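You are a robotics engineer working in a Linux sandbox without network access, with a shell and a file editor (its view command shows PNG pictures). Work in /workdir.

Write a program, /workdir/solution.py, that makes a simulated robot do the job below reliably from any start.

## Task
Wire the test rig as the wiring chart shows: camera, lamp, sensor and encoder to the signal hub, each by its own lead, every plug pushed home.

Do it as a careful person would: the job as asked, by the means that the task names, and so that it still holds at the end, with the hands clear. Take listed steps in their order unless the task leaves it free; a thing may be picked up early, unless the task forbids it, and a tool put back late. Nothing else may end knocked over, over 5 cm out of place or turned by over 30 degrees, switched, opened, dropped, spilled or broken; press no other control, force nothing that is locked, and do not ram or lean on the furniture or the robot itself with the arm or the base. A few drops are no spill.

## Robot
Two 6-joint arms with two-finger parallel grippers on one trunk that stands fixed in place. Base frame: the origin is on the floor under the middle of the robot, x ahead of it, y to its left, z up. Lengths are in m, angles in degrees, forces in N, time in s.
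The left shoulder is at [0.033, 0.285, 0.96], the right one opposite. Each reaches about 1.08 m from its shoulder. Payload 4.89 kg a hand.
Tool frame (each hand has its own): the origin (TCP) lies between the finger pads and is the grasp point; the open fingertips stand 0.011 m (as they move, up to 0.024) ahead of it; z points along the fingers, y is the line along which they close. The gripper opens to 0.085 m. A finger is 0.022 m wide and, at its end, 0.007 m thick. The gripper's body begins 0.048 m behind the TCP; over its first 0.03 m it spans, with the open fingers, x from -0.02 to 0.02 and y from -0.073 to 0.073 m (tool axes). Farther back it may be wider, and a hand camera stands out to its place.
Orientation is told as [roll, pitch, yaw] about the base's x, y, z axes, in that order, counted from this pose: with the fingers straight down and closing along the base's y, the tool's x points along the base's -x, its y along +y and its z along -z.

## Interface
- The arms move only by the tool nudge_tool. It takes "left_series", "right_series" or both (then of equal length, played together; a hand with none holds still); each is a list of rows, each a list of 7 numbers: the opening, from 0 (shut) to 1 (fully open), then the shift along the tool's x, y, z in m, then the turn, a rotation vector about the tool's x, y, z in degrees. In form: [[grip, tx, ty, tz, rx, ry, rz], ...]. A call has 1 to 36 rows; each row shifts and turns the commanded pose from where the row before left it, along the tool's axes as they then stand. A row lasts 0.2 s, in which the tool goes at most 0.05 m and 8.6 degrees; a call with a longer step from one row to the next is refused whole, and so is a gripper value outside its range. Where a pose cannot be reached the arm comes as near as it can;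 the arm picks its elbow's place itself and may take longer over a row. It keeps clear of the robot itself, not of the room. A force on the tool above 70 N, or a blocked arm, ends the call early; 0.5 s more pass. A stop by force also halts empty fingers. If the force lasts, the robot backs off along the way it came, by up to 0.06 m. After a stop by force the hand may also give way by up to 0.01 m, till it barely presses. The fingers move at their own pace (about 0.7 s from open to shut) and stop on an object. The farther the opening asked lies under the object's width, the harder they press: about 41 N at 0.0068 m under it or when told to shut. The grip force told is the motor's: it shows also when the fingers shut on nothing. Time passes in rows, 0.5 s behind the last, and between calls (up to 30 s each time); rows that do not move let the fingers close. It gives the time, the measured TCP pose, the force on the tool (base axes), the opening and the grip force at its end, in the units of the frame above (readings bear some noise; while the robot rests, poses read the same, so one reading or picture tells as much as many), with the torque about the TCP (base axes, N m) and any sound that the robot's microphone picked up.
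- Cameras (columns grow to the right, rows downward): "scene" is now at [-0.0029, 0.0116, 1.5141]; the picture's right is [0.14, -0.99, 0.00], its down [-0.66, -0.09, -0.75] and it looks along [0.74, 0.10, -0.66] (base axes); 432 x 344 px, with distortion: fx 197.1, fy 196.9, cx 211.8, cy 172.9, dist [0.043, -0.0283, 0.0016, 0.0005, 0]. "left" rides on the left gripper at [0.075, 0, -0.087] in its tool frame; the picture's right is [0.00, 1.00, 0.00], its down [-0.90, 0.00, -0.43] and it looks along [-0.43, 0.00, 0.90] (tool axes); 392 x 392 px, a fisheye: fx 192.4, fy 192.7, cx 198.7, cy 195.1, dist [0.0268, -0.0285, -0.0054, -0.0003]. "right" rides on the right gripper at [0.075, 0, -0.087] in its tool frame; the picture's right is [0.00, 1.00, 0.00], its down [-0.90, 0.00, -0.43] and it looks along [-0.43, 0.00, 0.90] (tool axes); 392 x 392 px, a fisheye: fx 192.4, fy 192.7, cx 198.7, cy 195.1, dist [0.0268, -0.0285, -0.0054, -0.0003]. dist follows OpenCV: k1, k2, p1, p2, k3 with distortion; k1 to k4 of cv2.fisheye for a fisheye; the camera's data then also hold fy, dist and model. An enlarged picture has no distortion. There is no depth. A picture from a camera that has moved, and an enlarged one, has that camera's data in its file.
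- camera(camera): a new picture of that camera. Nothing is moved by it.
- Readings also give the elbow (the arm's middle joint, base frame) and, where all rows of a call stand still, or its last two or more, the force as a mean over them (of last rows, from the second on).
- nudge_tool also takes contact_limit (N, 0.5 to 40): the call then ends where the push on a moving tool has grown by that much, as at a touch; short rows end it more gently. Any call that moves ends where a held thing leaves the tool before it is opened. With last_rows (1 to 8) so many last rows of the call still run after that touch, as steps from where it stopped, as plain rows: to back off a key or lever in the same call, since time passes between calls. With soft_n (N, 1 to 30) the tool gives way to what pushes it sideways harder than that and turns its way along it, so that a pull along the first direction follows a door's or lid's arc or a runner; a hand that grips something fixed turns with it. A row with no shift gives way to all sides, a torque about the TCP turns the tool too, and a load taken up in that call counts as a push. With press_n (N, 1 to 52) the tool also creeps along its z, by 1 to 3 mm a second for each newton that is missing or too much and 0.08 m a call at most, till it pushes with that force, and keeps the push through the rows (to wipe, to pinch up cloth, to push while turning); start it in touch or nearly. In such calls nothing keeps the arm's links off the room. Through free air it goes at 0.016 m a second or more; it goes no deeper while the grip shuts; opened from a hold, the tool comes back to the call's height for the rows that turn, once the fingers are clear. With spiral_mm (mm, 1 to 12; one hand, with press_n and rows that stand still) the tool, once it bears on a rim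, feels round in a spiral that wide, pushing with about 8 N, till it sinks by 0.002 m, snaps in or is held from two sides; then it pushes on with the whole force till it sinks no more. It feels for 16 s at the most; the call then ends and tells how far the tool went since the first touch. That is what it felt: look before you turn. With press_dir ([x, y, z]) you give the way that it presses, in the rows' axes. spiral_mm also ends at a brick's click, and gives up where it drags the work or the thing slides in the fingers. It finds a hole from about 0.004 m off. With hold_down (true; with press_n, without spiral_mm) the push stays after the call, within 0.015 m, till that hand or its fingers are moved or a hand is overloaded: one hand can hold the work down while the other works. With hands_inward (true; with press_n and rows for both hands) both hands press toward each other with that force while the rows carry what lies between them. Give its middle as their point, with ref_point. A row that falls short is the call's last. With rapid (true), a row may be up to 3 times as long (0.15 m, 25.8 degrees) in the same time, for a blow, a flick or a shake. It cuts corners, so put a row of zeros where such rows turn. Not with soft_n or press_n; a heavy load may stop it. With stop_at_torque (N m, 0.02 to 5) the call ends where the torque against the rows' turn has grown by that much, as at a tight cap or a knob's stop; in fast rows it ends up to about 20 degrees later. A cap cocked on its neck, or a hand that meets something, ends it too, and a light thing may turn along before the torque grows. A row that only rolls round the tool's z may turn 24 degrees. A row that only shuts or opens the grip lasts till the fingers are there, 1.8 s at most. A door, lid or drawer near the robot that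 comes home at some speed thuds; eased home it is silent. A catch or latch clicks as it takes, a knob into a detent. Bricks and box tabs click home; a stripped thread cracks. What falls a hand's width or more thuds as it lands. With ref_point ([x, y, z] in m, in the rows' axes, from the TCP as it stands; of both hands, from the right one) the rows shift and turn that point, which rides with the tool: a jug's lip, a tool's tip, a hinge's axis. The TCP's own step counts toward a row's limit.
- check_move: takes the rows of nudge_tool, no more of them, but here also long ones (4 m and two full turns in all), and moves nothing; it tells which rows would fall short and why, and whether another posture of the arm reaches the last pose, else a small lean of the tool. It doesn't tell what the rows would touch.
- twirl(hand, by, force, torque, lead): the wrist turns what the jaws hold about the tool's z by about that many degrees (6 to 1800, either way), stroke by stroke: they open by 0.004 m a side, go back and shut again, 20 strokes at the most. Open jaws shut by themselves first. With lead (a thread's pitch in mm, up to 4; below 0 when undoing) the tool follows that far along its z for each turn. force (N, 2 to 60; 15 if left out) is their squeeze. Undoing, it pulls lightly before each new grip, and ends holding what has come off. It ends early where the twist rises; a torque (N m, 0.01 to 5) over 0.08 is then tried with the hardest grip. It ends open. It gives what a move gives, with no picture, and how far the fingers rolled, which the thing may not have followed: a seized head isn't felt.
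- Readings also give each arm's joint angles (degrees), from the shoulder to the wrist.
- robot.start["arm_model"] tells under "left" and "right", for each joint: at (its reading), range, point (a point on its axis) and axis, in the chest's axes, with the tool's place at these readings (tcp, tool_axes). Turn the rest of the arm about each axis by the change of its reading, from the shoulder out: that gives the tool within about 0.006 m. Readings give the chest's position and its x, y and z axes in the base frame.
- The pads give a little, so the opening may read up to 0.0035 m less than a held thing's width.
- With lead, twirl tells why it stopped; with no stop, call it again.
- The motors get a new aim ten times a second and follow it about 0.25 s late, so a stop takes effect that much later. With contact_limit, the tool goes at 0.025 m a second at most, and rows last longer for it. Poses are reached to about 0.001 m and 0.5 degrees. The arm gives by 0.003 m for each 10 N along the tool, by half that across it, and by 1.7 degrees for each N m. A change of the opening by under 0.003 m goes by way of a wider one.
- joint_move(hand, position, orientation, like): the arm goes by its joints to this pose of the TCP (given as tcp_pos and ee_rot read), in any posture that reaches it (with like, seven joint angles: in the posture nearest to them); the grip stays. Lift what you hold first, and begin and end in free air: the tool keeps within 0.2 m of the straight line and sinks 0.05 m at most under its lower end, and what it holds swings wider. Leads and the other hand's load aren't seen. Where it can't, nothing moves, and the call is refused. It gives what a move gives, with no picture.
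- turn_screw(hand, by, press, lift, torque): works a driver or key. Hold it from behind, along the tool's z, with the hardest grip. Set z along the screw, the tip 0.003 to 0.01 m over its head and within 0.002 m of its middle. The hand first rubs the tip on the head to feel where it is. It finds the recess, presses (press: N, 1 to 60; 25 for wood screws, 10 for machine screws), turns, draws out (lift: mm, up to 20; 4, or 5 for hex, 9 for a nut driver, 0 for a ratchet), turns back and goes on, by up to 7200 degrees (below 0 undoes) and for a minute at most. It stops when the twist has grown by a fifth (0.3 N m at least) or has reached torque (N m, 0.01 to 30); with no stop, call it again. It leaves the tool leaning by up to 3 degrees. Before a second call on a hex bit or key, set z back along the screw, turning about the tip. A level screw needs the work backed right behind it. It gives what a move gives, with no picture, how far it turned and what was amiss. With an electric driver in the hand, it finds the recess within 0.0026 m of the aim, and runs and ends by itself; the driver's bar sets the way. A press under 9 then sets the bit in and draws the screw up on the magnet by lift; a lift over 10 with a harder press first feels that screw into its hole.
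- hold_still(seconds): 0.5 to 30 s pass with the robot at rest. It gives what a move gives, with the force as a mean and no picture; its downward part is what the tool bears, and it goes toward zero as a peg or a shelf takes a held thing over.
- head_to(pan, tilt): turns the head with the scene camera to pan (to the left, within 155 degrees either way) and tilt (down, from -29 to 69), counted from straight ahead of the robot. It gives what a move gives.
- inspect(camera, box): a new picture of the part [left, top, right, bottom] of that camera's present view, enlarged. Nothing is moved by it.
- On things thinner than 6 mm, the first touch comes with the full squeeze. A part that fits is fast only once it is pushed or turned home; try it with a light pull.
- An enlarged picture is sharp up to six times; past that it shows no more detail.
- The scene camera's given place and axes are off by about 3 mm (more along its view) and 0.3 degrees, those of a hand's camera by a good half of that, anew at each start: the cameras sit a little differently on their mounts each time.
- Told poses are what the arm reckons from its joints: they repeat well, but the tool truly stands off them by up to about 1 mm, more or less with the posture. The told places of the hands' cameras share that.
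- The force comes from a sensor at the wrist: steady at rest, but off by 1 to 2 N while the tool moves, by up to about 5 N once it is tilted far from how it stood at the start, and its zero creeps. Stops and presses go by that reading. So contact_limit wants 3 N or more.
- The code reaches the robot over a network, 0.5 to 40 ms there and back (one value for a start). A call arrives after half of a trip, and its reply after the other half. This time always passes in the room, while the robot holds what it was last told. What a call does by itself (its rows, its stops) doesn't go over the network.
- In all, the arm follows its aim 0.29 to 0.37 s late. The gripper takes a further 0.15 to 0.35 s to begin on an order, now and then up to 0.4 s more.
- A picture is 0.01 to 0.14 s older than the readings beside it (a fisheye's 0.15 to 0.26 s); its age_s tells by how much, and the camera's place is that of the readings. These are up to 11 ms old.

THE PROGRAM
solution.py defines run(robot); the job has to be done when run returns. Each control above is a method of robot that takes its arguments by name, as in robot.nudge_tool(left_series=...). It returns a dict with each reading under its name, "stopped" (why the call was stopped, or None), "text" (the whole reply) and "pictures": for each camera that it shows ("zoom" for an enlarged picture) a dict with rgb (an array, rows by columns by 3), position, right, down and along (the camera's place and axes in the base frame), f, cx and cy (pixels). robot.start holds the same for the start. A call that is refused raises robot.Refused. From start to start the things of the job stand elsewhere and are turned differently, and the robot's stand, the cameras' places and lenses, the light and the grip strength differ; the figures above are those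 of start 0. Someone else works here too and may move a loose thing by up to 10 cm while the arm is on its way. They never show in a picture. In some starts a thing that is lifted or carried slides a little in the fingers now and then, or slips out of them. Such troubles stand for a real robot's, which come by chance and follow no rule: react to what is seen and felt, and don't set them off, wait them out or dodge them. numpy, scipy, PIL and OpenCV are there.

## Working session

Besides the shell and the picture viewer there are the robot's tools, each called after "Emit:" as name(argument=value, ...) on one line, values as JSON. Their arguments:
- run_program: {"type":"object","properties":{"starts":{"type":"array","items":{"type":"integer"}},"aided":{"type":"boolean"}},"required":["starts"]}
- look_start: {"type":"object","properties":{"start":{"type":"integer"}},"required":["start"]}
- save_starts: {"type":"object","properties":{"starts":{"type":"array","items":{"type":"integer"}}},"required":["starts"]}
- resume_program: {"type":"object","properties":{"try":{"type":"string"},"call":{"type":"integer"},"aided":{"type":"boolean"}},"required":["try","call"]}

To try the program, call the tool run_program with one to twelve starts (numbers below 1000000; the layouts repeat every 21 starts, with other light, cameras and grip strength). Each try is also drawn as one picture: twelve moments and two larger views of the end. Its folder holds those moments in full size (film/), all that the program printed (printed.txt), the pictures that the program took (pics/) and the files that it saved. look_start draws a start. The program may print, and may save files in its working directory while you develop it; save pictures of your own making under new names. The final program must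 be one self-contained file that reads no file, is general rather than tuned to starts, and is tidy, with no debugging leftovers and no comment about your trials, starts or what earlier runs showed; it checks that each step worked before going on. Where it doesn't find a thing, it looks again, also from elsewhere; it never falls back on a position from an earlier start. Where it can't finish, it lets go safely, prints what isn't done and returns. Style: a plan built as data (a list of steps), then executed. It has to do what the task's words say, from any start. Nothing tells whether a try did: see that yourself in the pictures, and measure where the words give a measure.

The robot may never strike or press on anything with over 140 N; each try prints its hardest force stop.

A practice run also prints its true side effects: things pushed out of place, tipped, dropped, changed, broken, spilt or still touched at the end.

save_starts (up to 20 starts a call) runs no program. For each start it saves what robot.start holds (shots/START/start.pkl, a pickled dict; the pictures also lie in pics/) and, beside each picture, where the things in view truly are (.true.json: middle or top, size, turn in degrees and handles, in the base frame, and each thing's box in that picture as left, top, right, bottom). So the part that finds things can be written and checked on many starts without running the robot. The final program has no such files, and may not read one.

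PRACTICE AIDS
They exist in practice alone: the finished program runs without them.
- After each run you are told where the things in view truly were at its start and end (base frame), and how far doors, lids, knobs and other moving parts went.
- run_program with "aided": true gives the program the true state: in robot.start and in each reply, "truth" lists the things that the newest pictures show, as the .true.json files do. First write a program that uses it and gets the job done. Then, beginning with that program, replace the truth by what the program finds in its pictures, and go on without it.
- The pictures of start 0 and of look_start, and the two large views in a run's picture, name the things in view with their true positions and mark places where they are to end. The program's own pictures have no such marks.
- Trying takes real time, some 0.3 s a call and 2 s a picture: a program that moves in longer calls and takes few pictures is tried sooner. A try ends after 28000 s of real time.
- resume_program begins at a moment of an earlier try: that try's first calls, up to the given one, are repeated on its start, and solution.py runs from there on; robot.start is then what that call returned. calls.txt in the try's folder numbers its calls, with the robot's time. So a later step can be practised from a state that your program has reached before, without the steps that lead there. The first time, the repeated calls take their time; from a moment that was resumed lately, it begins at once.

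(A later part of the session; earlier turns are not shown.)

```bash
cd /workdir && wc -l src/*.py && cat src/g_job.py
```

```text
  130 src/a_head.py
  120 src/b_view.py
  143 src/c_rig.py
  247 src/d_plug.py
  217 src/e_arm.py
  301 src/f_plan.py
  428 src/g_job.py
 1586 total
# ---------------------------------------------------------------- the job

PARKING = np.array([0.46, 0.41, 1.10])
SEARCH_POINTS = [(0.8, 0.0, 0.77), (0.8, 0.3, 0.77), (0.8, -0.3, 0.77), (0.6, 0.0, 0.8), (1.0, 0.0, 0.75), (0.7, 0.0, 0.95)]
SURVEY_POINTS = [(-0.11, y, 0.0) for y in (0.28, 0.0, -0.28)]
HOVER = 0.045
CARRY_HEIGHT = 0.05
TRAVEL_HEIGHT = 0.14
HOME_TOLERANCE = 0.0008
FIRM_TOLERANCE = 0.004
PLANS_PER_TURN = 3
PLANS_IN_A_ROW = 9
PLANS_PER_LEAD = 21


def execute(plan):
    """Runs a list of steps; each is an action followed by its arguments."""
    for action, *arguments in plan:
        action(*arguments)


def attempt(plan):
    """Runs a list of steps up to the first that fails; tells whether all of them worked."""
    try:
        execute(plan)
    except Setback as setback:
        print(f"setback: {setback}")
        return False
    return True


class Job:
    """The steps of the job, and what is known so far.

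    firm holds the sockets whose plugs were felt to go home since a whole lead was last lifted,
    which may tug at the others. in_hand is the pose of the gripped plug in the tool's frame.
    """

    def __init__(self, robot):
        self.body = Body(robot)
        self.head = Head(self.body)
        self.arms = [Arm(self.body, name) for name in HANDS]
        self.rig = self.bench = None
        self.links = []
        self.failed, self.landed = defaultdict(list), defaultdict(list)
        self.plans_run = Counter()
        self.firm = set()
        self.in_hand = None

    # ------------------------------------------------------------ getting ready

    def park(self, arm):
        """Takes an arm up and out of the head camera's way."""
        way = [Stance(arm.frame.local(PARKING * [1, arm.side, 1]), 0.0, 0.0)]
        if self.rig and arm.stance.tip_height < TRAVEL_HEIGHT:
            way.insert(0, arm.stance.lifted_to(TRAVEL_HEIGHT))
        arm.move(*way)

    def find_rig(self):
        """Finds the sockets and reads the chart, turning the head to other places until that works."""
        for point in SEARCH_POINTS:
            middle = np.array(point)
            self.head.turn_to(middle)
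            frame = BASE.shifted(middle)
            for _ in range(2):
                pictures = self.head.pictures(frame, SURVEY_POINTS, 0.2)
                rings = rings_in([View(picture) for picture in pictures], frame.world(SOCKET_HEIGHT * UP))
                if len(rings) < 5:
                    break
                rig = Rig(pictures, rings)
                frame = rig.frame
                chart_middle = np.array([0.2, 0.0, 0.19])
                chart = View(self.head.pictures(frame, [chart_middle], 0.26)[0], frame)
                links = read_chart(chart, chart_middle, rig, [View(picture, frame) for picture in pictures])
                if links:
                    self.rig, self.links = rig, links
                    for arm in self.arms:
                        arm.frame = frame
                    return
        raise Setback("the rig and its chart were not found")

    def bare_spot(self):
        spots = patch((self.rig.front + 0.04, -0.06), (-0.1, 0.1), 0.0).reshape(-1, 3)
        return spots[np.argmax(self.bench.lookup(self.bench.room(LABELS.values()), spots))]

    def centre_camera(self, arm):
        """Sees the open fingers against the bare bench, to learn where the hand camera truly sits."""
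        arm.opening = PLUG_OPENING
        stance = Stance(self.bare_spot() - 0.04 * AHEAD, 0.0, 0.0)
        arm.move(stance.lifted_to(TRAVEL_HEIGHT), stance.lifted_to(0.07), settle=True)
        arm.camera_error += finger_line(arm.look(arm.pose.world(0.017 * UP), 0.036), arm.pose)

    def sight_rig(self, arm):
        """Places the rig anew for an arm, by the rings that its own camera sees."""
        for x, y, z in ((-0.08, 0.0, 0.17), (-0.10, 0.04 * arm.side, 0.19), (-0.06, -0.03 * arm.side, 0.16)):
            arm.move(Stance(np.array([x, y, z]), 0.0, 20.0), settle=True)
            offset = self.rig.offset_in(arm.look(SOCKET_HEIGHT * UP, 0.12))
            if offset:
                arm.frame = arm.frame.then(offset)
                return
        raise Setback(f"the {arm.name} hand camera does not find the sockets")

    def feel_bench(self, arm):
        """Touches a bare spot of the bench, to learn how low the fingertips may go."""
        stance = Stance(self.bare_spot(), 0.0, 0.0)
        arm.move(stance.lifted_to(0.06), stance.lifted_to(0.02))
        if arm.feel(stance.lifted_to(0.005), limit=4.0)["stopped"]:
            return
        if arm.feel(stance.lifted_to(-0.008), limit=4.0, pace=0.0015)["stopped"]:
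            arm.floor = float(np.clip(arm.stance.tip_height, -0.004, 0.004))

    # ------------------------------------------------------------ looking

    def survey(self):
        pictures = self.head.pictures(self.rig.frame, SURVEY_POINTS, 0.2)
        self.bench = Bench([View(picture, self.rig.frame) for picture in pictures], self.rig, self.links)

    def survey_by_hand(self, arm):
        arm.move(Stance(np.array([-0.1, 0.05 * arm.side, 0.33]), 0.0, 0.0), settle=True)
        self.bench = Bench([arm.look(np.array(point) * [1, 0.8, 1], 0.22) for point in SURVEY_POINTS], self.rig, self.links)

    def sockets_to_do(self, link):
        """The link's sockets in which no plug is seen to be home."""
        out = {socket: (self.rig.seat(socket).at - plug.at)[0] for socket, plug in self.bench.plugged[link].items()}
        return [socket for socket in link.sockets
                if out.get(socket, np.inf) > (FIRM_TOLERANCE if socket in self.firm else HOME_TOLERANCE)]

    # ------------------------------------------------------------ steps with a plug

    def hover(self, arm, stance, opening):
        arm.opening = opening
        arm.move(stance.lifted_to(TRAVEL_HEIGHT), stance.shifted(HOVER * UP), settle=True)

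    @staticmethod
    def lower_onto(arm, stance, slack):
        """Lowers the open fingers from their hover round what they are to grip; a touch may stop them short by slack."""
        stopped = (arm.feel(stance.shifted((HOVER - 0.005) * UP), stance.shifted(0.004 * UP))["stopped"]
                   or arm.feel(stance, pace=0.002)["stopped"])
        if stopped and arm.pose.at[2] > stance.at[2] + slack:
            raise Setback("the fingers came down on something")

    def grip_plug(self, colour, hold):
        arm, expected, tilt = hold.arm, hold.spot, hold.stance.tilt
        self.hover(arm, hold.stance, PLUG_OPENING)
        view = arm.look(expected.at, 0.05)
        guesses = [expected] + [expected.then(Pose(0.003 * UP, turned(roll, 8))) for roll in (-25, 25)]
        fit = fit_plug(view, colour, guesses, [0.006, 0.006, 0.002, 10, 7, 10])
        plug = fit.pose
        if fit.filled + fit.covered < 0.7 or fit.matched < 0.03 or distance(plug.at, expected.at) > 0.014:
            raise Setback(f"the {colour} plug is not where it was seen")
        if fit.covered > 0.08:
            raise Setback(f"a lead lies over the {colour} plug")
        beside = view.seen_at(plug.world(flanks(0.011, 0.021, 0.013, CABLE_RADIUS - PLUG_HALF[2])))
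        tips = (TIPS_OVER_CABLE if np.mean(beside > 0) > 0.02 else LOW_TIPS) + arm.floor
        self.lower_onto(arm, plug_stance(Pose(at_height(plug.at, expected.at[2]), plug.axes), tilt, tips), 0.0015)
        gap = arm.grip(0.0)
        if abs(gap - 2 * PLUG_HALF[1]) > 0.0025:
            raise Setback(f"the fingers shut to {gap:.4f} m, not on the {colour} plug alone")
        pitch = -np.degrees(np.arcsin(plug.ahead[2]))
        self.in_hand = Pose(arm.pose.local(plug.at) * [1, 0, 1], arm.pose.axes.T @ turned(0, pitch, arm.stance.yaw))

    def check_held_plug(self, arm, colour, view):
        """Measures how the plug sits in the fingers."""
        expected = arm.pose.then(self.in_hand)
        guesses = [expected] + [expected.then(Pose(np.zeros(3), turned(pitch=pitch))) for pitch in (-12, 12)]
        fit = fit_plug(view, colour, guesses, [0.0025, 0.001, 0.0015, 0.5, 3.5, 0.7], gripped=True)
        if fit.matched < 0.008 or fit.filled < 0.2:
            raise Setback(f"the {colour} plug has slipped")
        self.in_hand = arm.pose.inverse().then(fit.pose)

    def stance_for(self, arm, plug):
        """The stance that puts the held plug's pin where a level pose has it, with the plug as level as the arm allows."""
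        tool = plug.then(self.in_hand.inverse())
        pin = (PLUG_HALF[0] + PIN_LENGTH) * AHEAD
        level_tilt = np.clip(-np.degrees(np.arcsin(tool.axes[2, 0])), -2, 35)
        for tilt in level_tilt + np.arange(0, 11, 2):
            stance = Stance(plug.at, heading(tool.axes[:, 1]) - 90, tilt)
            stance = stance.shifted(plug.world(pin) - stance.pose.then(self.in_hand).world(pin))
            if arm.reach_left(stance) > SPARE_REACH:
                break
        return stance

    @staticmethod
    def pull_plug(arm):
        arm.move(arm.stance.shifted(-0.03 * AHEAD), pace=0.005)

    @staticmethod
    def lift_plug(arm, colour, way, hang):
        """Lifts the plug through the stances and makes sure that it came along."""
        arm.move(*way, pace=0.025, hang=hang)
        if arm.reading("finger_gap") < PLUG_HALF[1]:
            raise Setback(f"the {colour} plug has left the fingers")

    def carry_plug(self, arm, way, hang, socket):
        """Takes the plug through the stances to the standoff before a socket."""
        goal = self.stance_for(arm, self.rig.seat(socket).shifted(-STANDOFF * AHEAD))
        arm.move(*way, goal.lifted_to(CARRY_HEIGHT), goal, pace=0.02, settle=True, hang=hang)

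    def plug_in(self, arm, colour, socket):
        """From the standoff, aims the pin by the hand camera and pushes the plug home."""
        seat = self.rig.seat(socket)
        for _ in range(3):
            view = arm.look(arm.pose.world(self.in_hand.world(0.01 * AHEAD)), 0.036)
            self.check_held_plug(arm, colour, view)
            ring = spot_ring(view, self.rig.sockets[socket], 0.006, 0.0075)
            aim = self.stance_for(arm, seat if ring is None else seat.shifted(ring - self.rig.sockets[socket]))
            if block_clearance(aim.pose.world(HULLS[PLUG_OPENING])) < -0.001:
                raise Setback(f"the {colour} plug sits too far back in the fingers")
            arm.move(aim.shifted(-0.025 * AHEAD), aim.shifted(-(PIN_LENGTH + 0.005) * AHEAD), pace=0.008)
            if self.push_home(arm, aim) or self.search_hole(arm, aim):
                self.firm.add(socket)
                return
            arm.move(aim.shifted(-STANDOFF * AHEAD), pace=0.01, settle=True)
        raise Setback(f"the {colour} plug does not go in")

    @staticmethod
    def is_home(arm, aim, reply):
        """Whether a push has ended where the plug's body meets the face, and not where its pin does."""
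        short = aim.at[0] - arm.pose.at[0]
        return short < (0.007 if "snap" in reply["text"] else 0.004)

    def push_home(self, arm, aim):
        start = aim.shifted((arm.pose.at[0] - aim.at[0] + 0.001) * AHEAD)
        return self.is_home(arm, aim, arm.feel(start, aim.shifted(0.012 * AHEAD), limit=20.0, pace=0.0015))

    def search_hole(self, arm, aim):
        forward = [float(part) for part in arm.pose.axes.T @ AHEAD]
        return self.is_home(arm, aim, arm.nudge([np.zeros(6)] * 3, press_n=20, press_dir=forward, spiral_mm=7))

    def seat_plug(self, arm, socket):
        """Pushes home a gripped plug that already sticks in its socket."""
        plug = arm.pose.then(self.in_hand)
        if not self.push_home(arm, arm.stance.shifted((self.rig.seat(socket).at[0] - plug.at[0]) * AHEAD)):
            raise Setback("the plug does not go home")
        self.firm.add(socket)

    def let_go(self, arm, opening):
        arm.grip(opening)
        self.in_hand = None
        arm.move(arm.stance.shifted(0.03 * UP), pace=0.015)

    # ------------------------------------------------------------ steps with a cable

    def grip_cable(self, colour, hold):
        arm = hold.arm
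        self.hover(arm, hold.stance, CABLE_OPENING)
        spot = fit_cable(arm.look(hold.spot.at, 0.045), colour, hold.spot)
        if spot is None:
            raise Setback(f"the {colour} cable is not where it was seen")
        self.lower_onto(arm, Stance(spot.at, spot.yaw, 0.0).lifted_to(0.0007 + arm.floor), 0.004)
        if arm.grip(0.0) > 3 * CABLE_RADIUS:
            raise Setback(f"the fingers shut on more than the {colour} cable")

    def lift_cable(self, arm, colour, way, hang):
        """Lifts the gripped cable through the stances and makes sure that it came along."""
        arm.move(*way, pace=0.015, settle=True, hang=hang)
        tips = arm.pose.then(BASE.shifted((FINGER_LENGTH - CABLE_RADIUS) * UP))
        shown = arm.look(tips.at, 0.03).seen_at(tips.world(patch((0.008, 0.018), (-0.005, 0.005), 0.0)))
        if np.mean(shown == LABELS[colour]) < 0.1:
            raise Setback(f"the {colour} cable is not in the fingers")

    def lay_cable(self, arm, way, hang):
        """Lets what hangs from the fingers come to rest at the first stance, and lays it down through the others."""
        arm.move(way[0], pace=0.025, hang=hang)
        arm.move(*way[1:-1], way[-1].shifted(0.017 * UP), pace=0.018, hang=hang)
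        arm.feel(way[-1])

    def keep_on_bench(self, link, move):
        """Lifts a laid lead that is still held and lays it anew, for as long as a plug hangs over the bench's edge."""
        for _ in range(4):
            self.survey()
            if not self.bench.is_slipping(link):
                return
            move.hold.arm.move(*move.down[-2::-1], pace=0.015, hang=move.hang)
            self.body.call("hold_still", seconds=5.0)
            self.lay_cable(move.hold.arm, move.down, move.hang)

    @staticmethod
    def has_lead_on_fingers(arm):
        """Whether something as thick and long as a near cable shows along the fingers."""
        zone = arm.pose.world(grid(np.array([FINGER_HALF_WIDTH, -0.025, -0.025]), 0.001 * LEFT, 0.001 * UP, 51, 65))
        shown = arm.look(zone[32, 25], 0.04).seen_at(zone)
        thick = [cv2.erode((shown == label).astype(np.uint8), np.ones((3, 3))) for label in LABELS.values()]
        return any((cv2.connectedComponentsWithStats(mask)[2][1:, cv2.CC_STAT_HEIGHT] > 40).any() for mask in thick)

    def withdraw(self, arm):
        """Takes the open hand up. A lead that is caught on a finger is trailed off over the middle of the bench."""
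        for side in (1, -1, 1, -1):
            raised = arm.stance.lifted_to(max(arm.stance.tip_height, TRAVEL_HEIGHT))
            upright = Stance(raised.at + min(-0.1 - raised.at[0], 0) * AHEAD, raised.yaw, 0.0).lifted_to(TRAVEL_HEIGHT)
            arm.move(raised, upright, settle=True)
            if not self.has_lead_on_fingers(arm):
                return
            way = trailing(np.array([-0.14, 0.14 * side, 0.0]), side * LEFT, 0.2)
            self.lay_cable(arm, [arm.reaching(point + 0.005 * UP, 0.0) for point in way], 0.2)

    # ------------------------------------------------------------ plans

    def planner(self, link):
        return Planner(self.rig, self.arms, self.bench, link, self.failed[link], self.landed[link])

    def reseating(self, link, hold, socket):
        return [(self.grip_plug, link.colour, hold),
                (self.seat_plug, hold.arm, socket)]

    def first_connection(self, link, move):
        arm = move.hold.arm
        return [(self.grip_plug, link.colour, move.hold),
                (self.firm.clear,),
                *[(self.pull_plug, arm) for _ in self.bench.plugged[link]],
                (self.lift_plug, arm, link.colour, move.up, move.hang),
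                (self.lift_plug, arm, link.colour, move.down[:1], move.hang),
                (self.carry_plug, arm, move.down[1:], move.hang, move.socket),
                (self.landed[link].append, move.landing.at),
                (self.plug_in, arm, link.colour, move.socket)]

    def second_connection(self, link, hold, socket):
        return [(self.grip_plug, link.colour, hold),
                (self.lift_plug, hold.arm, link.colour, [hold.stance.lifted_to(CARRY_HEIGHT)], 0.0),
                (self.carry_plug, hold.arm, [], 0.0, socket),
                (self.plug_in, hold.arm, link.colour, socket)]

    def relocation(self, link, move):
        return [(self.grip_cable, link.colour, move.hold),
                (self.firm.clear,),
                (self.lift_cable, move.hold.arm, link.colour, move.up, move.hang),
                (self.lay_cable, move.hold.arm, move.down, move.hang),
                (self.keep_on_bench, link, move),
                (self.landed[link].append, move.landing.at)]

    def plans(self, link):
        """Yields the ways to get a link on from the newest look, as cost, hold and steps, the simplest first."""
        planner, again = self.planner(link), 0.7 * len(self.landed[link])
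        for socket in set(self.sockets_to_do(link)) & set(planner.plugged):
            if hold := cheapest(planner.holds_on_plugged(socket)):
                yield hold.cost, hold, self.reseating(link, hold, socket)
        if len(planner.plugged) == 1:
            taken, = planner.plugged
            socket = planner.other_socket(taken)
            if hold := cheapest(planner.holds_for(socket, planner.holds_on_loose())):
                yield hold.cost, hold, self.second_connection(link, hold, socket)
            if move := planner.best_first_connection(list(planner.holds_on_plugged(taken))):
                yield 2.5 + again + move.cost, move.hold, self.first_connection(link, move)
        if not planner.plugged:
            if move := planner.best_first_connection(list(planner.holds_on_loose())):
                in_pile = planner.meets_fixed and planner.meets_loose
                yield 4 * in_pile + move.cost, move.hold, self.first_connection(link, move)
            if move := planner.best_relocation():
                yield 4.5 + again + move.cost, move.hold, self.relocation(link, move)

    def next_plan(self, link):
        """The best plan for a link, or None. Where the head's look gives none, the hands look in turn."""
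        for arm in (None, *self.arms):
            if arm:
                attempt([(self.survey_by_hand, arm)])
                attempt([(self.park, arm)])
            options = []
            for option in self.plans(link):
                options.append(option)
                if option[0] < 2.5:
                    break
            if options:
                return cheapest(options)
        attempt([(self.survey,)])
        return None

    def set_down(self, arm):
        """Sets down what the shut hand may hold, well in from the bench's edge."""
        stance = arm.stance
        if stance.tip_height > 0.012 and arm.reading("finger_gap") > 0.001:
            over = stance.shifted((-0.1 - stance.at[0]) * AHEAD)
            inward = -0.7 * np.sign(stance.at[1]) * stance.tip_height * LEFT
            down = Stance(over.at + inward, stance.yaw, min(stance.tilt, TILTS[0])).lifted_to(0.004)
            self.lay_cable(arm, [over, down], 0.0)

    def carry_out(self, link, hold, plan):
        """Runs a plan as far as it works, clears the hand and looks again."""
        if not attempt(plan):
            self.failed[link].append(hold.spot.at)
            if hold.arm.opening == 0.0 and distance(hold.arm.pose.at, hold.stance.at) > 0.02:
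                attempt([(self.set_down, hold.arm)])
        for step in ((self.let_go, hold.arm, hold.opening), (self.withdraw, hold.arm),
                     (self.park, hold.arm), (self.survey,)):
            attempt([step])

    def due_with(self, link):
        """The leads that are about to fall off the bench, then the links up to this one that are not done."""
        return ([other for other in self.links if self.bench.is_slipping(other)]
                + [other for other in self.links[:self.links.index(link) + 1] if self.sockets_to_do(other)])

    def connect(self, link):
        """Works until the plugs of a link, and of the links before it, are seen to be home.

        Leads that are undone at the same time take turns, since one may be caught in another.
        """
        tries = Counter()
        while due := [other for other in self.due_with(link)
                      if tries[other] < PLANS_IN_A_ROW and self.plans_run[other] < PLANS_PER_LEAD]:
            chosen = min(due, key=lambda other: tries[other] // PLANS_PER_TURN)
            self.plans_run[chosen] += 1
            tries[chosen] += 1
            if found := self.next_plan(chosen):
                self.carry_out(chosen, *found[1:])
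            else:
                tries[chosen] = PLANS_IN_A_ROW

    def make_firm(self, link, socket):
        """Pushes a plug home once more if it may have been tugged, by less than a picture shows."""
        if socket in self.bench.plugged[link] and socket not in self.firm:
            if hold := cheapest(self.planner(link).holds_on_plugged(socket)):
                self.carry_out(link, hold, self.reseating(link, hold, socket))


def run(robot):
    job = Job(robot)
    preparation = [(job.park, arm) for arm in job.arms] + [(job.find_rig,), (job.survey,)]
    preparation += [(step, arm) for arm in job.arms
                    for step in (job.centre_camera, job.sight_rig, job.feel_bench, job.park)]
    if attempt(preparation):
        wiring = [(job.connect, link) for link in job.links]
        checking = [(job.make_firm, link, socket) for link in job.links for socket in link.sockets]
        execute(wiring + (checking + wiring[-1:]) * 2)
    undone = [link.colour for link in job.links if job.bench is None or job.sockets_to_do(link)]
    if undone or not job.links:
        print("not done:", ", ".join(f"the {colour} lead" for colour in undone) or "all leads")
    else:
        print("all leads are connected as the chart shows")
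```

```bash
cd /workdir && cat src/f_plan.py
```

```text
# ---------------------------------------------------------------- choosing what to do

PLUG_OPENING = 0.025
CABLE_OPENING = 0.016
HULLS = {opening: gripper_hull(opening) for opening in (PLUG_OPENING, CABLE_OPENING)}
TILTS = (20, 10, 0, 30)
LOW_TIPS = 0.0015
TIPS_OVER_CABLE = 0.0048
DROP_HEIGHT = 0.008
STANDOFF = 0.035
RAISED_ZONE = -0.12  # beyond this x the leads that are plugged in hang in the air
PLUG_HANG = CABLE_LENGTH + PLUG_LENGTH - SLEEVE_END  # how far a lead hangs down from one of its plugs
HANG_CLEARANCE = 0.05
BEND_LOSS = 0.022  # of a cable's length, this much is lost where it bends out of the fingers
LEG_SPACING = 0.048  # a lead springs back to a U with its plugs this far apart

# A way to take hold of a lead; spot is the pose of the plug or of the bit of cable that is gripped.
Hold = namedtuple("Hold", "cost arm spot stance opening")

# The two parts of a cable to either side of a hold: the length of the longer, the heading in which that
# one is laid down, counted from the fingers', and by how much the shorter then turns away from it.
Legs = namedtuple("Legs", "longer heading splay")

# A way to move a lead: the stances that lift it till it hangs free by hang, and those that lay it down.
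# Its plugs come to lie about a landing, but for one that is held, which goes to a socket.
Move = namedtuple("Move", "cost hold up down hang landing socket")


def plug_stance(plug, tilt, tip_height=LOW_TIPS):
    """The stance with the pads on a plug's body, and the fingertips that high over its underside."""
    stance = Stance(plug.at, plug.yaw, tilt).lifted_to(plug.at[2] - PLUG_HALF[2] + tip_height)
    return stance.shifted(-(0.002 + (stance.at - plug.at)[2] * np.tan(np.radians(tilt))) * level(plug.yaw))


def flanks(inner, outer, half_length, height):
    """Rasters to both sides of a frame's x axis."""
    strip = patch((-half_length, half_length), (inner, outer), height)
    return np.concatenate([strip, strip * [1, -1, 1]])


def trailing(spot, away, hang):
    """The way of the fingertips that lays down what hangs from them, drawing it straight, and ends over a spot."""
    start = at_height(spot, 0.0) - (hang + 0.03) * away
    arc = [start + hang * (out * away + up * UP) for out, up in ((0.0, 1.0), (0.44, 0.74), (0.81, 0.4))]
    return [start - 0.02 * away + (hang + 0.035) * UP, *arc, at_height(spot, DROP_HEIGHT)]


def drawing(touch, goal):
    """The way of a held plug that lays its hanging lead down as a V, from where the other plug touches to a goal.

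    It gives the points of that way, the V's tip and the pose in which the other plug comes to lie.
    """
    half = (at_height(goal, 0.0) - touch) / 2
    bend = touch + half - np.sqrt(0.23 ** 2 - half @ half) * AHEAD
    out = unit(bend - touch)
    turn = touch + 0.25 * (out + UP)
    way = [touch + (PLUG_HANG + HANG_CLEARANCE) * UP, touch + PLUG_HANG * UP,
           touch + 0.15 * out + 0.4 * UP, turn, at_height((turn + goal) / 2, 0.19)]
    return way, bend, Pose(at_height(touch + 0.069 * out, PLUG_HALF[2]), turned(yaw=heading(-out)))


def strain(spare_reach):
    """The cost of working near the end of an arm's reach."""
    return 12 * max(0.0, 0.05 - spare_reach)


def nearness(gaps, enough):
    """Falls from 1 to 0 as gaps grow to enough."""
    return 1 - np.minimum(gaps / enough, 1)


def doubt(point, tried, radius=0.02):
    """The cost of trying again near places that were tried to no avail."""
    return sum(2.0 for at in tried if distance(at, point) < radius)


def cheapest(options):
    return min(options, key=lambda option: option[0], default=None)


class Planner:
    """Weighs the ways to get on with one lead, from one look at the bench.

    failed lists the places at which a hold on the lead has failed, landed those to which it was laid before.
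    """

    def __init__(self, rig, arms, bench, link, failed, landed):
        self.rig, self.arms, self.bench, self.failed, self.landed = rig, arms, bench, failed, landed
        self.colour, self.label = link.colour, LABELS[link.colour]
        self.sockets = link.sockets
        self.plugged, self.loose = bench.plugged[link], bench.loose[link]
        others = [other for other in bench.loose if other != link]
        self.own_plugs = bench.plugs(link)
        self.other_plugs = [plug for other in others for plug in bench.plugs(other)]
        self.fixed_labels = [LABELS[other.colour] for other in others if bench.plugged[other]]
        self.room = bench.room([LABELS[other.colour] for other in others])
        self.room_to_fixed = bench.room(self.fixed_labels)
        self.meets_fixed = self.meets(self.fixed_labels)
        self.meets_loose = self.meets([LABELS[other.colour] for other in others if not bench.plugged[other]])

    def meets(self, labels):
        return np.any(self.bench.room(labels)[self.bench.map == self.label] < 0.0035)

    def other_socket(self, socket):
        return sum(self.sockets) - socket

    def is_snagged(self, plug):
        """Whether the fingers would catch the plug's own cable along with it, or one that is off the bench."""
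        labels, points = self.bench.clutter(self.colour, plug)
        over_sleeve = self.bench.seen_at(plug.world(patch((SLEEVE_END, -0.012), (-0.002, 0.002), SLEEVE_RADII[1])))
        raised = [label for label in LABELS.values() if label == self.label or np.mean(over_sleeve == label) > 0.1
                  or (label in self.fixed_labels and plug.at[0] > RAISED_ZONE)]
        return np.sum(np.isin(labels, raised) & (np.abs(points[:, 1]) < 0.016)) > 12

    def is_clear(self, stance, opening, held=None):
        """Whether the gripper stays off the rig and all plugs but the one that it holds, and its body off the leads."""
        points = stance.pose.world(HULLS[opening])
        near = [plug for plug in self.own_plugs + self.other_plugs
                if plug is not held and distance(plug.at, stance.at) < 0.1]
        return (block_clearance(points) > 0.003 and points[HULLS[opening][:, 2] < -0.04, 2].min() > 0.03
                and all(plug_distance(plug.local(points)).min() > 0.002 for plug in near))

    def all_clear(self, stances, opening):
        return all(stance and self.is_clear(stance, opening) for stance in stances)

    def reach_left_at(self, socket, arm, tilt):
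        return arm.reach_left(plug_stance(self.rig.seat(socket), tilt).shifted(0.01 * AHEAD))

    def is_handy(self, plug, socket):
        """Whether an arm could take a plug from about there to a socket."""
        return any(min(self.reach_left_at(socket, arm, tilt), arm.reach_left(plug_stance(plug, tilt)) - 0.02)
                   > SPARE_REACH for arm, tilt in product(self.arms, TILTS[:2]))

    # ------------------------------------------------------------ by a plug

    def holds_on_loose(self):
        for plug in self.loose:
            over = self.bench.seen_at(plug.world(patch((-0.013, 0.022), (-0.004, 0.004), PLUG_HALF[2])))
            if np.mean((over > 0) & (over != self.label)) > 0.06:
                continue
            crowded = len(self.bench.clutter(self.colour, plug)[0]) > 15
            risk = 5 * self.is_snagged(plug) + 2.5 * doubt(plug.at, self.failed)
            for arm, (rank, tilt) in product(self.arms, enumerate(TILTS)):
                stance = plug_stance(plug, tilt)
                spare = arm.reach_left(stance)
                if spare > SPARE_REACH and self.is_clear(stance, PLUG_OPENING, plug):
                    cost = risk + 0.2 * rank + crowded * (0.3 + 0.02 * tilt) + strain(spare)
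                    yield Hold(cost, arm, plug, stance, PLUG_OPENING)

    def holds_on_plugged(self, socket):
        plug = BASE.shifted(self.plugged[socket].at)
        for arm in self.arms:
            spare = self.reach_left_at(socket, arm, TILTS[0])
            if spare > SPARE_REACH:
                cost = strain(spare) + doubt(plug.at, self.failed)
                yield Hold(cost, arm, plug, plug_stance(plug, TILTS[0]), PLUG_OPENING)

    def holds_for(self, socket, holds):
        """Those of the holds in which the plug can be pushed into a socket."""
        for hold in holds:
            spare = self.reach_left_at(socket, hold.arm, hold.stance.tilt)
            if spare > SPARE_REACH:
                yield hold._replace(cost=hold.cost + strain(spare))

    def landings(self, socket):
        """The ways to lay the lead down while one plug goes to a socket: cost, points and landing, the best first."""
        goal, rest = self.rig.seat(socket).at - STANDOFF * AHEAD, self.rig.sockets[self.other_socket(socket)]
        options = []
        for x, apart in product((-0.05, -0.065, -0.08, -0.1), np.arange(0.12, 0.35, 0.015)):
            touch = np.array([x, goal[1] + apart * np.sign(rest[1] - goal[1]), 0.0])
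            way, bend, plug = drawing(touch, goal)
            body = plug.world(np.outer((-0.02, 0.0, 0.025), AHEAD))
            to_plugs = min((distance(other.at, plug.at) for other in self.other_plugs), default=1.0)
            cost = (2 * nearness(self.bench.lookup(self.room, body).min(), 0.045) + 3 * nearness(to_plugs, 0.07)
                    + 3 * nearness(self.bench.lookup(self.room_to_fixed, body).min(), 0.05)
                    + 15 * max(self.rig.front - 0.02 - bend[0], 0) + 2 * abs(plug.at[1] - rest[1])
                    + doubt(plug.at, self.landed, 0.08))
            if abs(touch[1]) < BENCH_HALF_WIDTH - 0.04:
                options.append((cost, way, plug))
        return sorted(options, key=lambda option: option[0])

    def best_landing(self, arm, socket):
        """The best of the landings that an arm can make: cost, stances and landing; or None."""
        for cost, points, plug in self.landings(socket):
            way = [arm.aloft(point) for point in points]
            if self.all_clear(way, PLUG_OPENING) and self.is_handy(plug, self.other_socket(socket)):
                return cost, way, plug
        return None

    def is_crossed(self, plug, socket):
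        """Whether the lead bends away from its other socket once this plug is in that one."""
        across = self.rig.sockets[self.other_socket(socket)][1] - self.rig.sockets[socket][1]
        return any(plug.local(other.at)[1] * across < -0.001 for other in self.loose if not self.plugged)

    def hoisting(self, hold):
        """The stances that lift a held plug till its lead hangs free, or None.

        A lead that meets a fixed one is drawn out lengthwise meanwhile, so that it does not lift that one.
        """
        first = hold.stance.shifted(0.05 * UP + min(-0.06 - hold.spot.at[0], 0) * AHEAD)
        for pull in (0.3, 0.22, 0.14, 0.0):
            shift = self.meets_fixed * pull * hold.spot.ahead[1]
            way = [first, *(hold.arm.aloft(np.array([-0.1, np.clip(first.at[1] + share * shift, -0.35, 0.35), height]))
                            for share, height in ((0.8, 0.15), (1.0, 0.3), (1.0, PLUG_HANG + HANG_CLEARANCE)))]
            if self.all_clear(way, PLUG_OPENING):
                return way
        return None

    def best_first_connection(self, holds):
        """The cheapest move that lifts the whole lead by a plug and takes that one to a socket, or None."""
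        moves = []
        for arm, socket in product(self.arms, self.sockets):
            hold = cheapest(self.holds_for(socket, [
                hold._replace(cost=hold.cost + 1.2 * self.is_crossed(hold.spot, socket))
                for hold in holds if hold.arm is arm]))
            if hold and (up := self.hoisting(hold)) and (found := self.best_landing(arm, socket)):
                cost, down, landing = found
                moves.append(Move(hold.cost + cost / 2, hold, up, down, PLUG_HANG, landing, socket))
        return cheapest(moves)

    # ------------------------------------------------------------ by the cable

    def holds_on_cable(self):
        """Holds on bare bits of the cable, the best first, each with its legs."""
        course, from_middle = self.bench.course(self.colour)
        lead = self.bench.RASTER[self.bench.map == self.label]
        options = []
        for step in range(3, len(course) - 3, 2):
            outward = np.copysign(1, from_middle[step]) * (course[step + 1] - course[step - 1])
            spot, off_middle = Pose(course[step], turned(yaw=heading(outward))), abs(from_middle[step])
            beside = self.bench.seen_at(spot.world(flanks(0.006, 0.018, 0.014, 0.0)))
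            under = self.bench.seen_at(spot.world(patch((-0.012, 0.012), (-0.004, 0.004), 0.0)))
            stray = np.mean(beside > 0) + np.mean((under > 0) & (under != self.label))
            if spot.at[0] < self.rig.front + 0.003 or abs(spot.at[1]) > BENCH_HALF_WIDTH - 0.01 or stray > 0.08:
                continue
            inside = np.copysign(90, spot.local(lead.mean(0))[1])
            for arm, turn in product(self.arms, (0, 180)):
                grip = spot.then(Pose(np.zeros(3), turned(yaw=turn)))
                stance = Stance(grip.at, grip.yaw, 0).lifted_to(LOW_TIPS)
                spare = arm.reach_left(stance)
                if spare > SPARE_REACH and self.is_clear(stance, CABLE_OPENING):
                    cost = (15 * stray + 25 * min(off_middle, 0.06 + off_middle / 4) + abs(wrap(grip.yaw)) / 900
                            + strain(spare / 2) + doubt(grip.at, self.failed, 0.05))
                    legs = Legs(CABLE_LENGTH / 2 + off_middle, inside - turn, -inside * min(off_middle / 0.15, 0.9))
                    options.append((Hold(cost, arm, grip, stance, CABLE_OPENING), legs))
        return sorted(options, key=lambda option: option[0].cost)

    def places(self, legs):
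        """Where a lead that hangs by its cable could be laid: cost, held spot and far plug's pose, the best first."""
        goal = self.rig.sockets[list(self.sockets)].mean(0) - 0.11 * AHEAD
        xs, ys = np.arange(-0.085, self.rig.front + 0.07, -0.012), np.arange(-0.36, 0.361, 0.015)
        landings = np.array(list(product(xs, ys, [PLUG_HALF[2]])))
        options = []
        for yaw in range(-105, 106, 15):
            along, aside = level(yaw), LEG_SPACING / 2 * level(yaw + 90)
            spots = landings - (legs.longer + 0.012) * along
            near = spots + (CABLE_LENGTH - legs.longer + 0.012) * level(yaw + legs.splay)
            plugs = [[end + past * along + side * aside for past, side in product((-0.015, 0.025), (-1, 1))]
                     for end in (landings, near)]
            cables = [spots + length * along + side * aside for length, side in product((-0.02, 0.02, 0.07, 0.12), (-1, 1))]
            costs = (np.dot((2.5, 1.5), nearness(self.bench.lookup(self.room, plugs).min(1), 0.042))
                     + 1.5 * np.mean(self.bench.lookup(self.room, cables) < 0.03, 0)
                     + 2 * distance(landings, goal) + 6 * np.abs(landings - goal)[:, 0]
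                     + 20 * np.maximum(self.rig.front + 0.125 - landings[:, 0], 0)
                     + 15 * np.maximum(spots[:, 0] - RAISED_ZONE, 0) * (self.bench.lookup(self.room_to_fixed, spots) < 0.04))
            fine = np.all([(self.rig.front + margin < points[:, 0]) & (points[:, 0] < -0.05)
                           & (np.abs(points[:, 1]) < BENCH_HALF_WIDTH - 0.045)
                           for points, margin in ((spots, 0.05), (near, 0.07))], 0)
            options += [(cost, spot, Pose(landing, turned(yaw=yaw)))
                        for cost, spot, landing in zip(costs[fine], spots[fine], landings[fine])]
        return sorted(options, key=lambda option: option[0])

    def lifting(self, hold, hang):
        """The stances that lift a held cable till its plugs hang free, or None.

        It is first drawn toward the rig and outward, so that it drags no other lead over the bench's edge.
        """
        top = at_height(hold.spot.at, hang + HANG_CLEARANCE)
        inward = max(-0.09 - top[0], 0) * AHEAD
        away = np.sign(top[1] - self.bench.RASTER[self.bench.map == self.label][:, 1].mean()) * LEFT
        for shift in (inward + 0.05 * away, inward, inward - 0.04 * away, 0.0):
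            way = [hold.arm.reaching(point, hold.spot.yaw) for point in (at_height(top + shift, 0.05), top + shift)]
            if self.all_clear(way, CABLE_OPENING):
                return way
        return None

    def best_relocation(self):
        """The cheapest move that lifts the whole lead by its cable and lays it where its plugs are free, or None."""
        moves = []
        for hold, legs in self.holds_on_cable()[:24]:
            hang = legs.longer + PLUG_LENGTH - BEND_LOSS
            if len(moves) < 6 and (up := self.lifting(hold, hang)):
                for cost, spot, landing in self.places(legs)[:400]:
                    points = trailing(spot, -landing.ahead, hang)
                    down = [hold.arm.reaching(point, landing.yaw - legs.heading) for point in points]
                    if self.all_clear(down, CABLE_OPENING) and any(self.is_handy(landing, s) for s in self.sockets):
                        cost += hold.cost + doubt(landing.at, self.landed, 0.04)
                        moves.append(Move(cost / 2, hold, up, down, hang, landing, None))
                        break
        return cheapest(moves)
```

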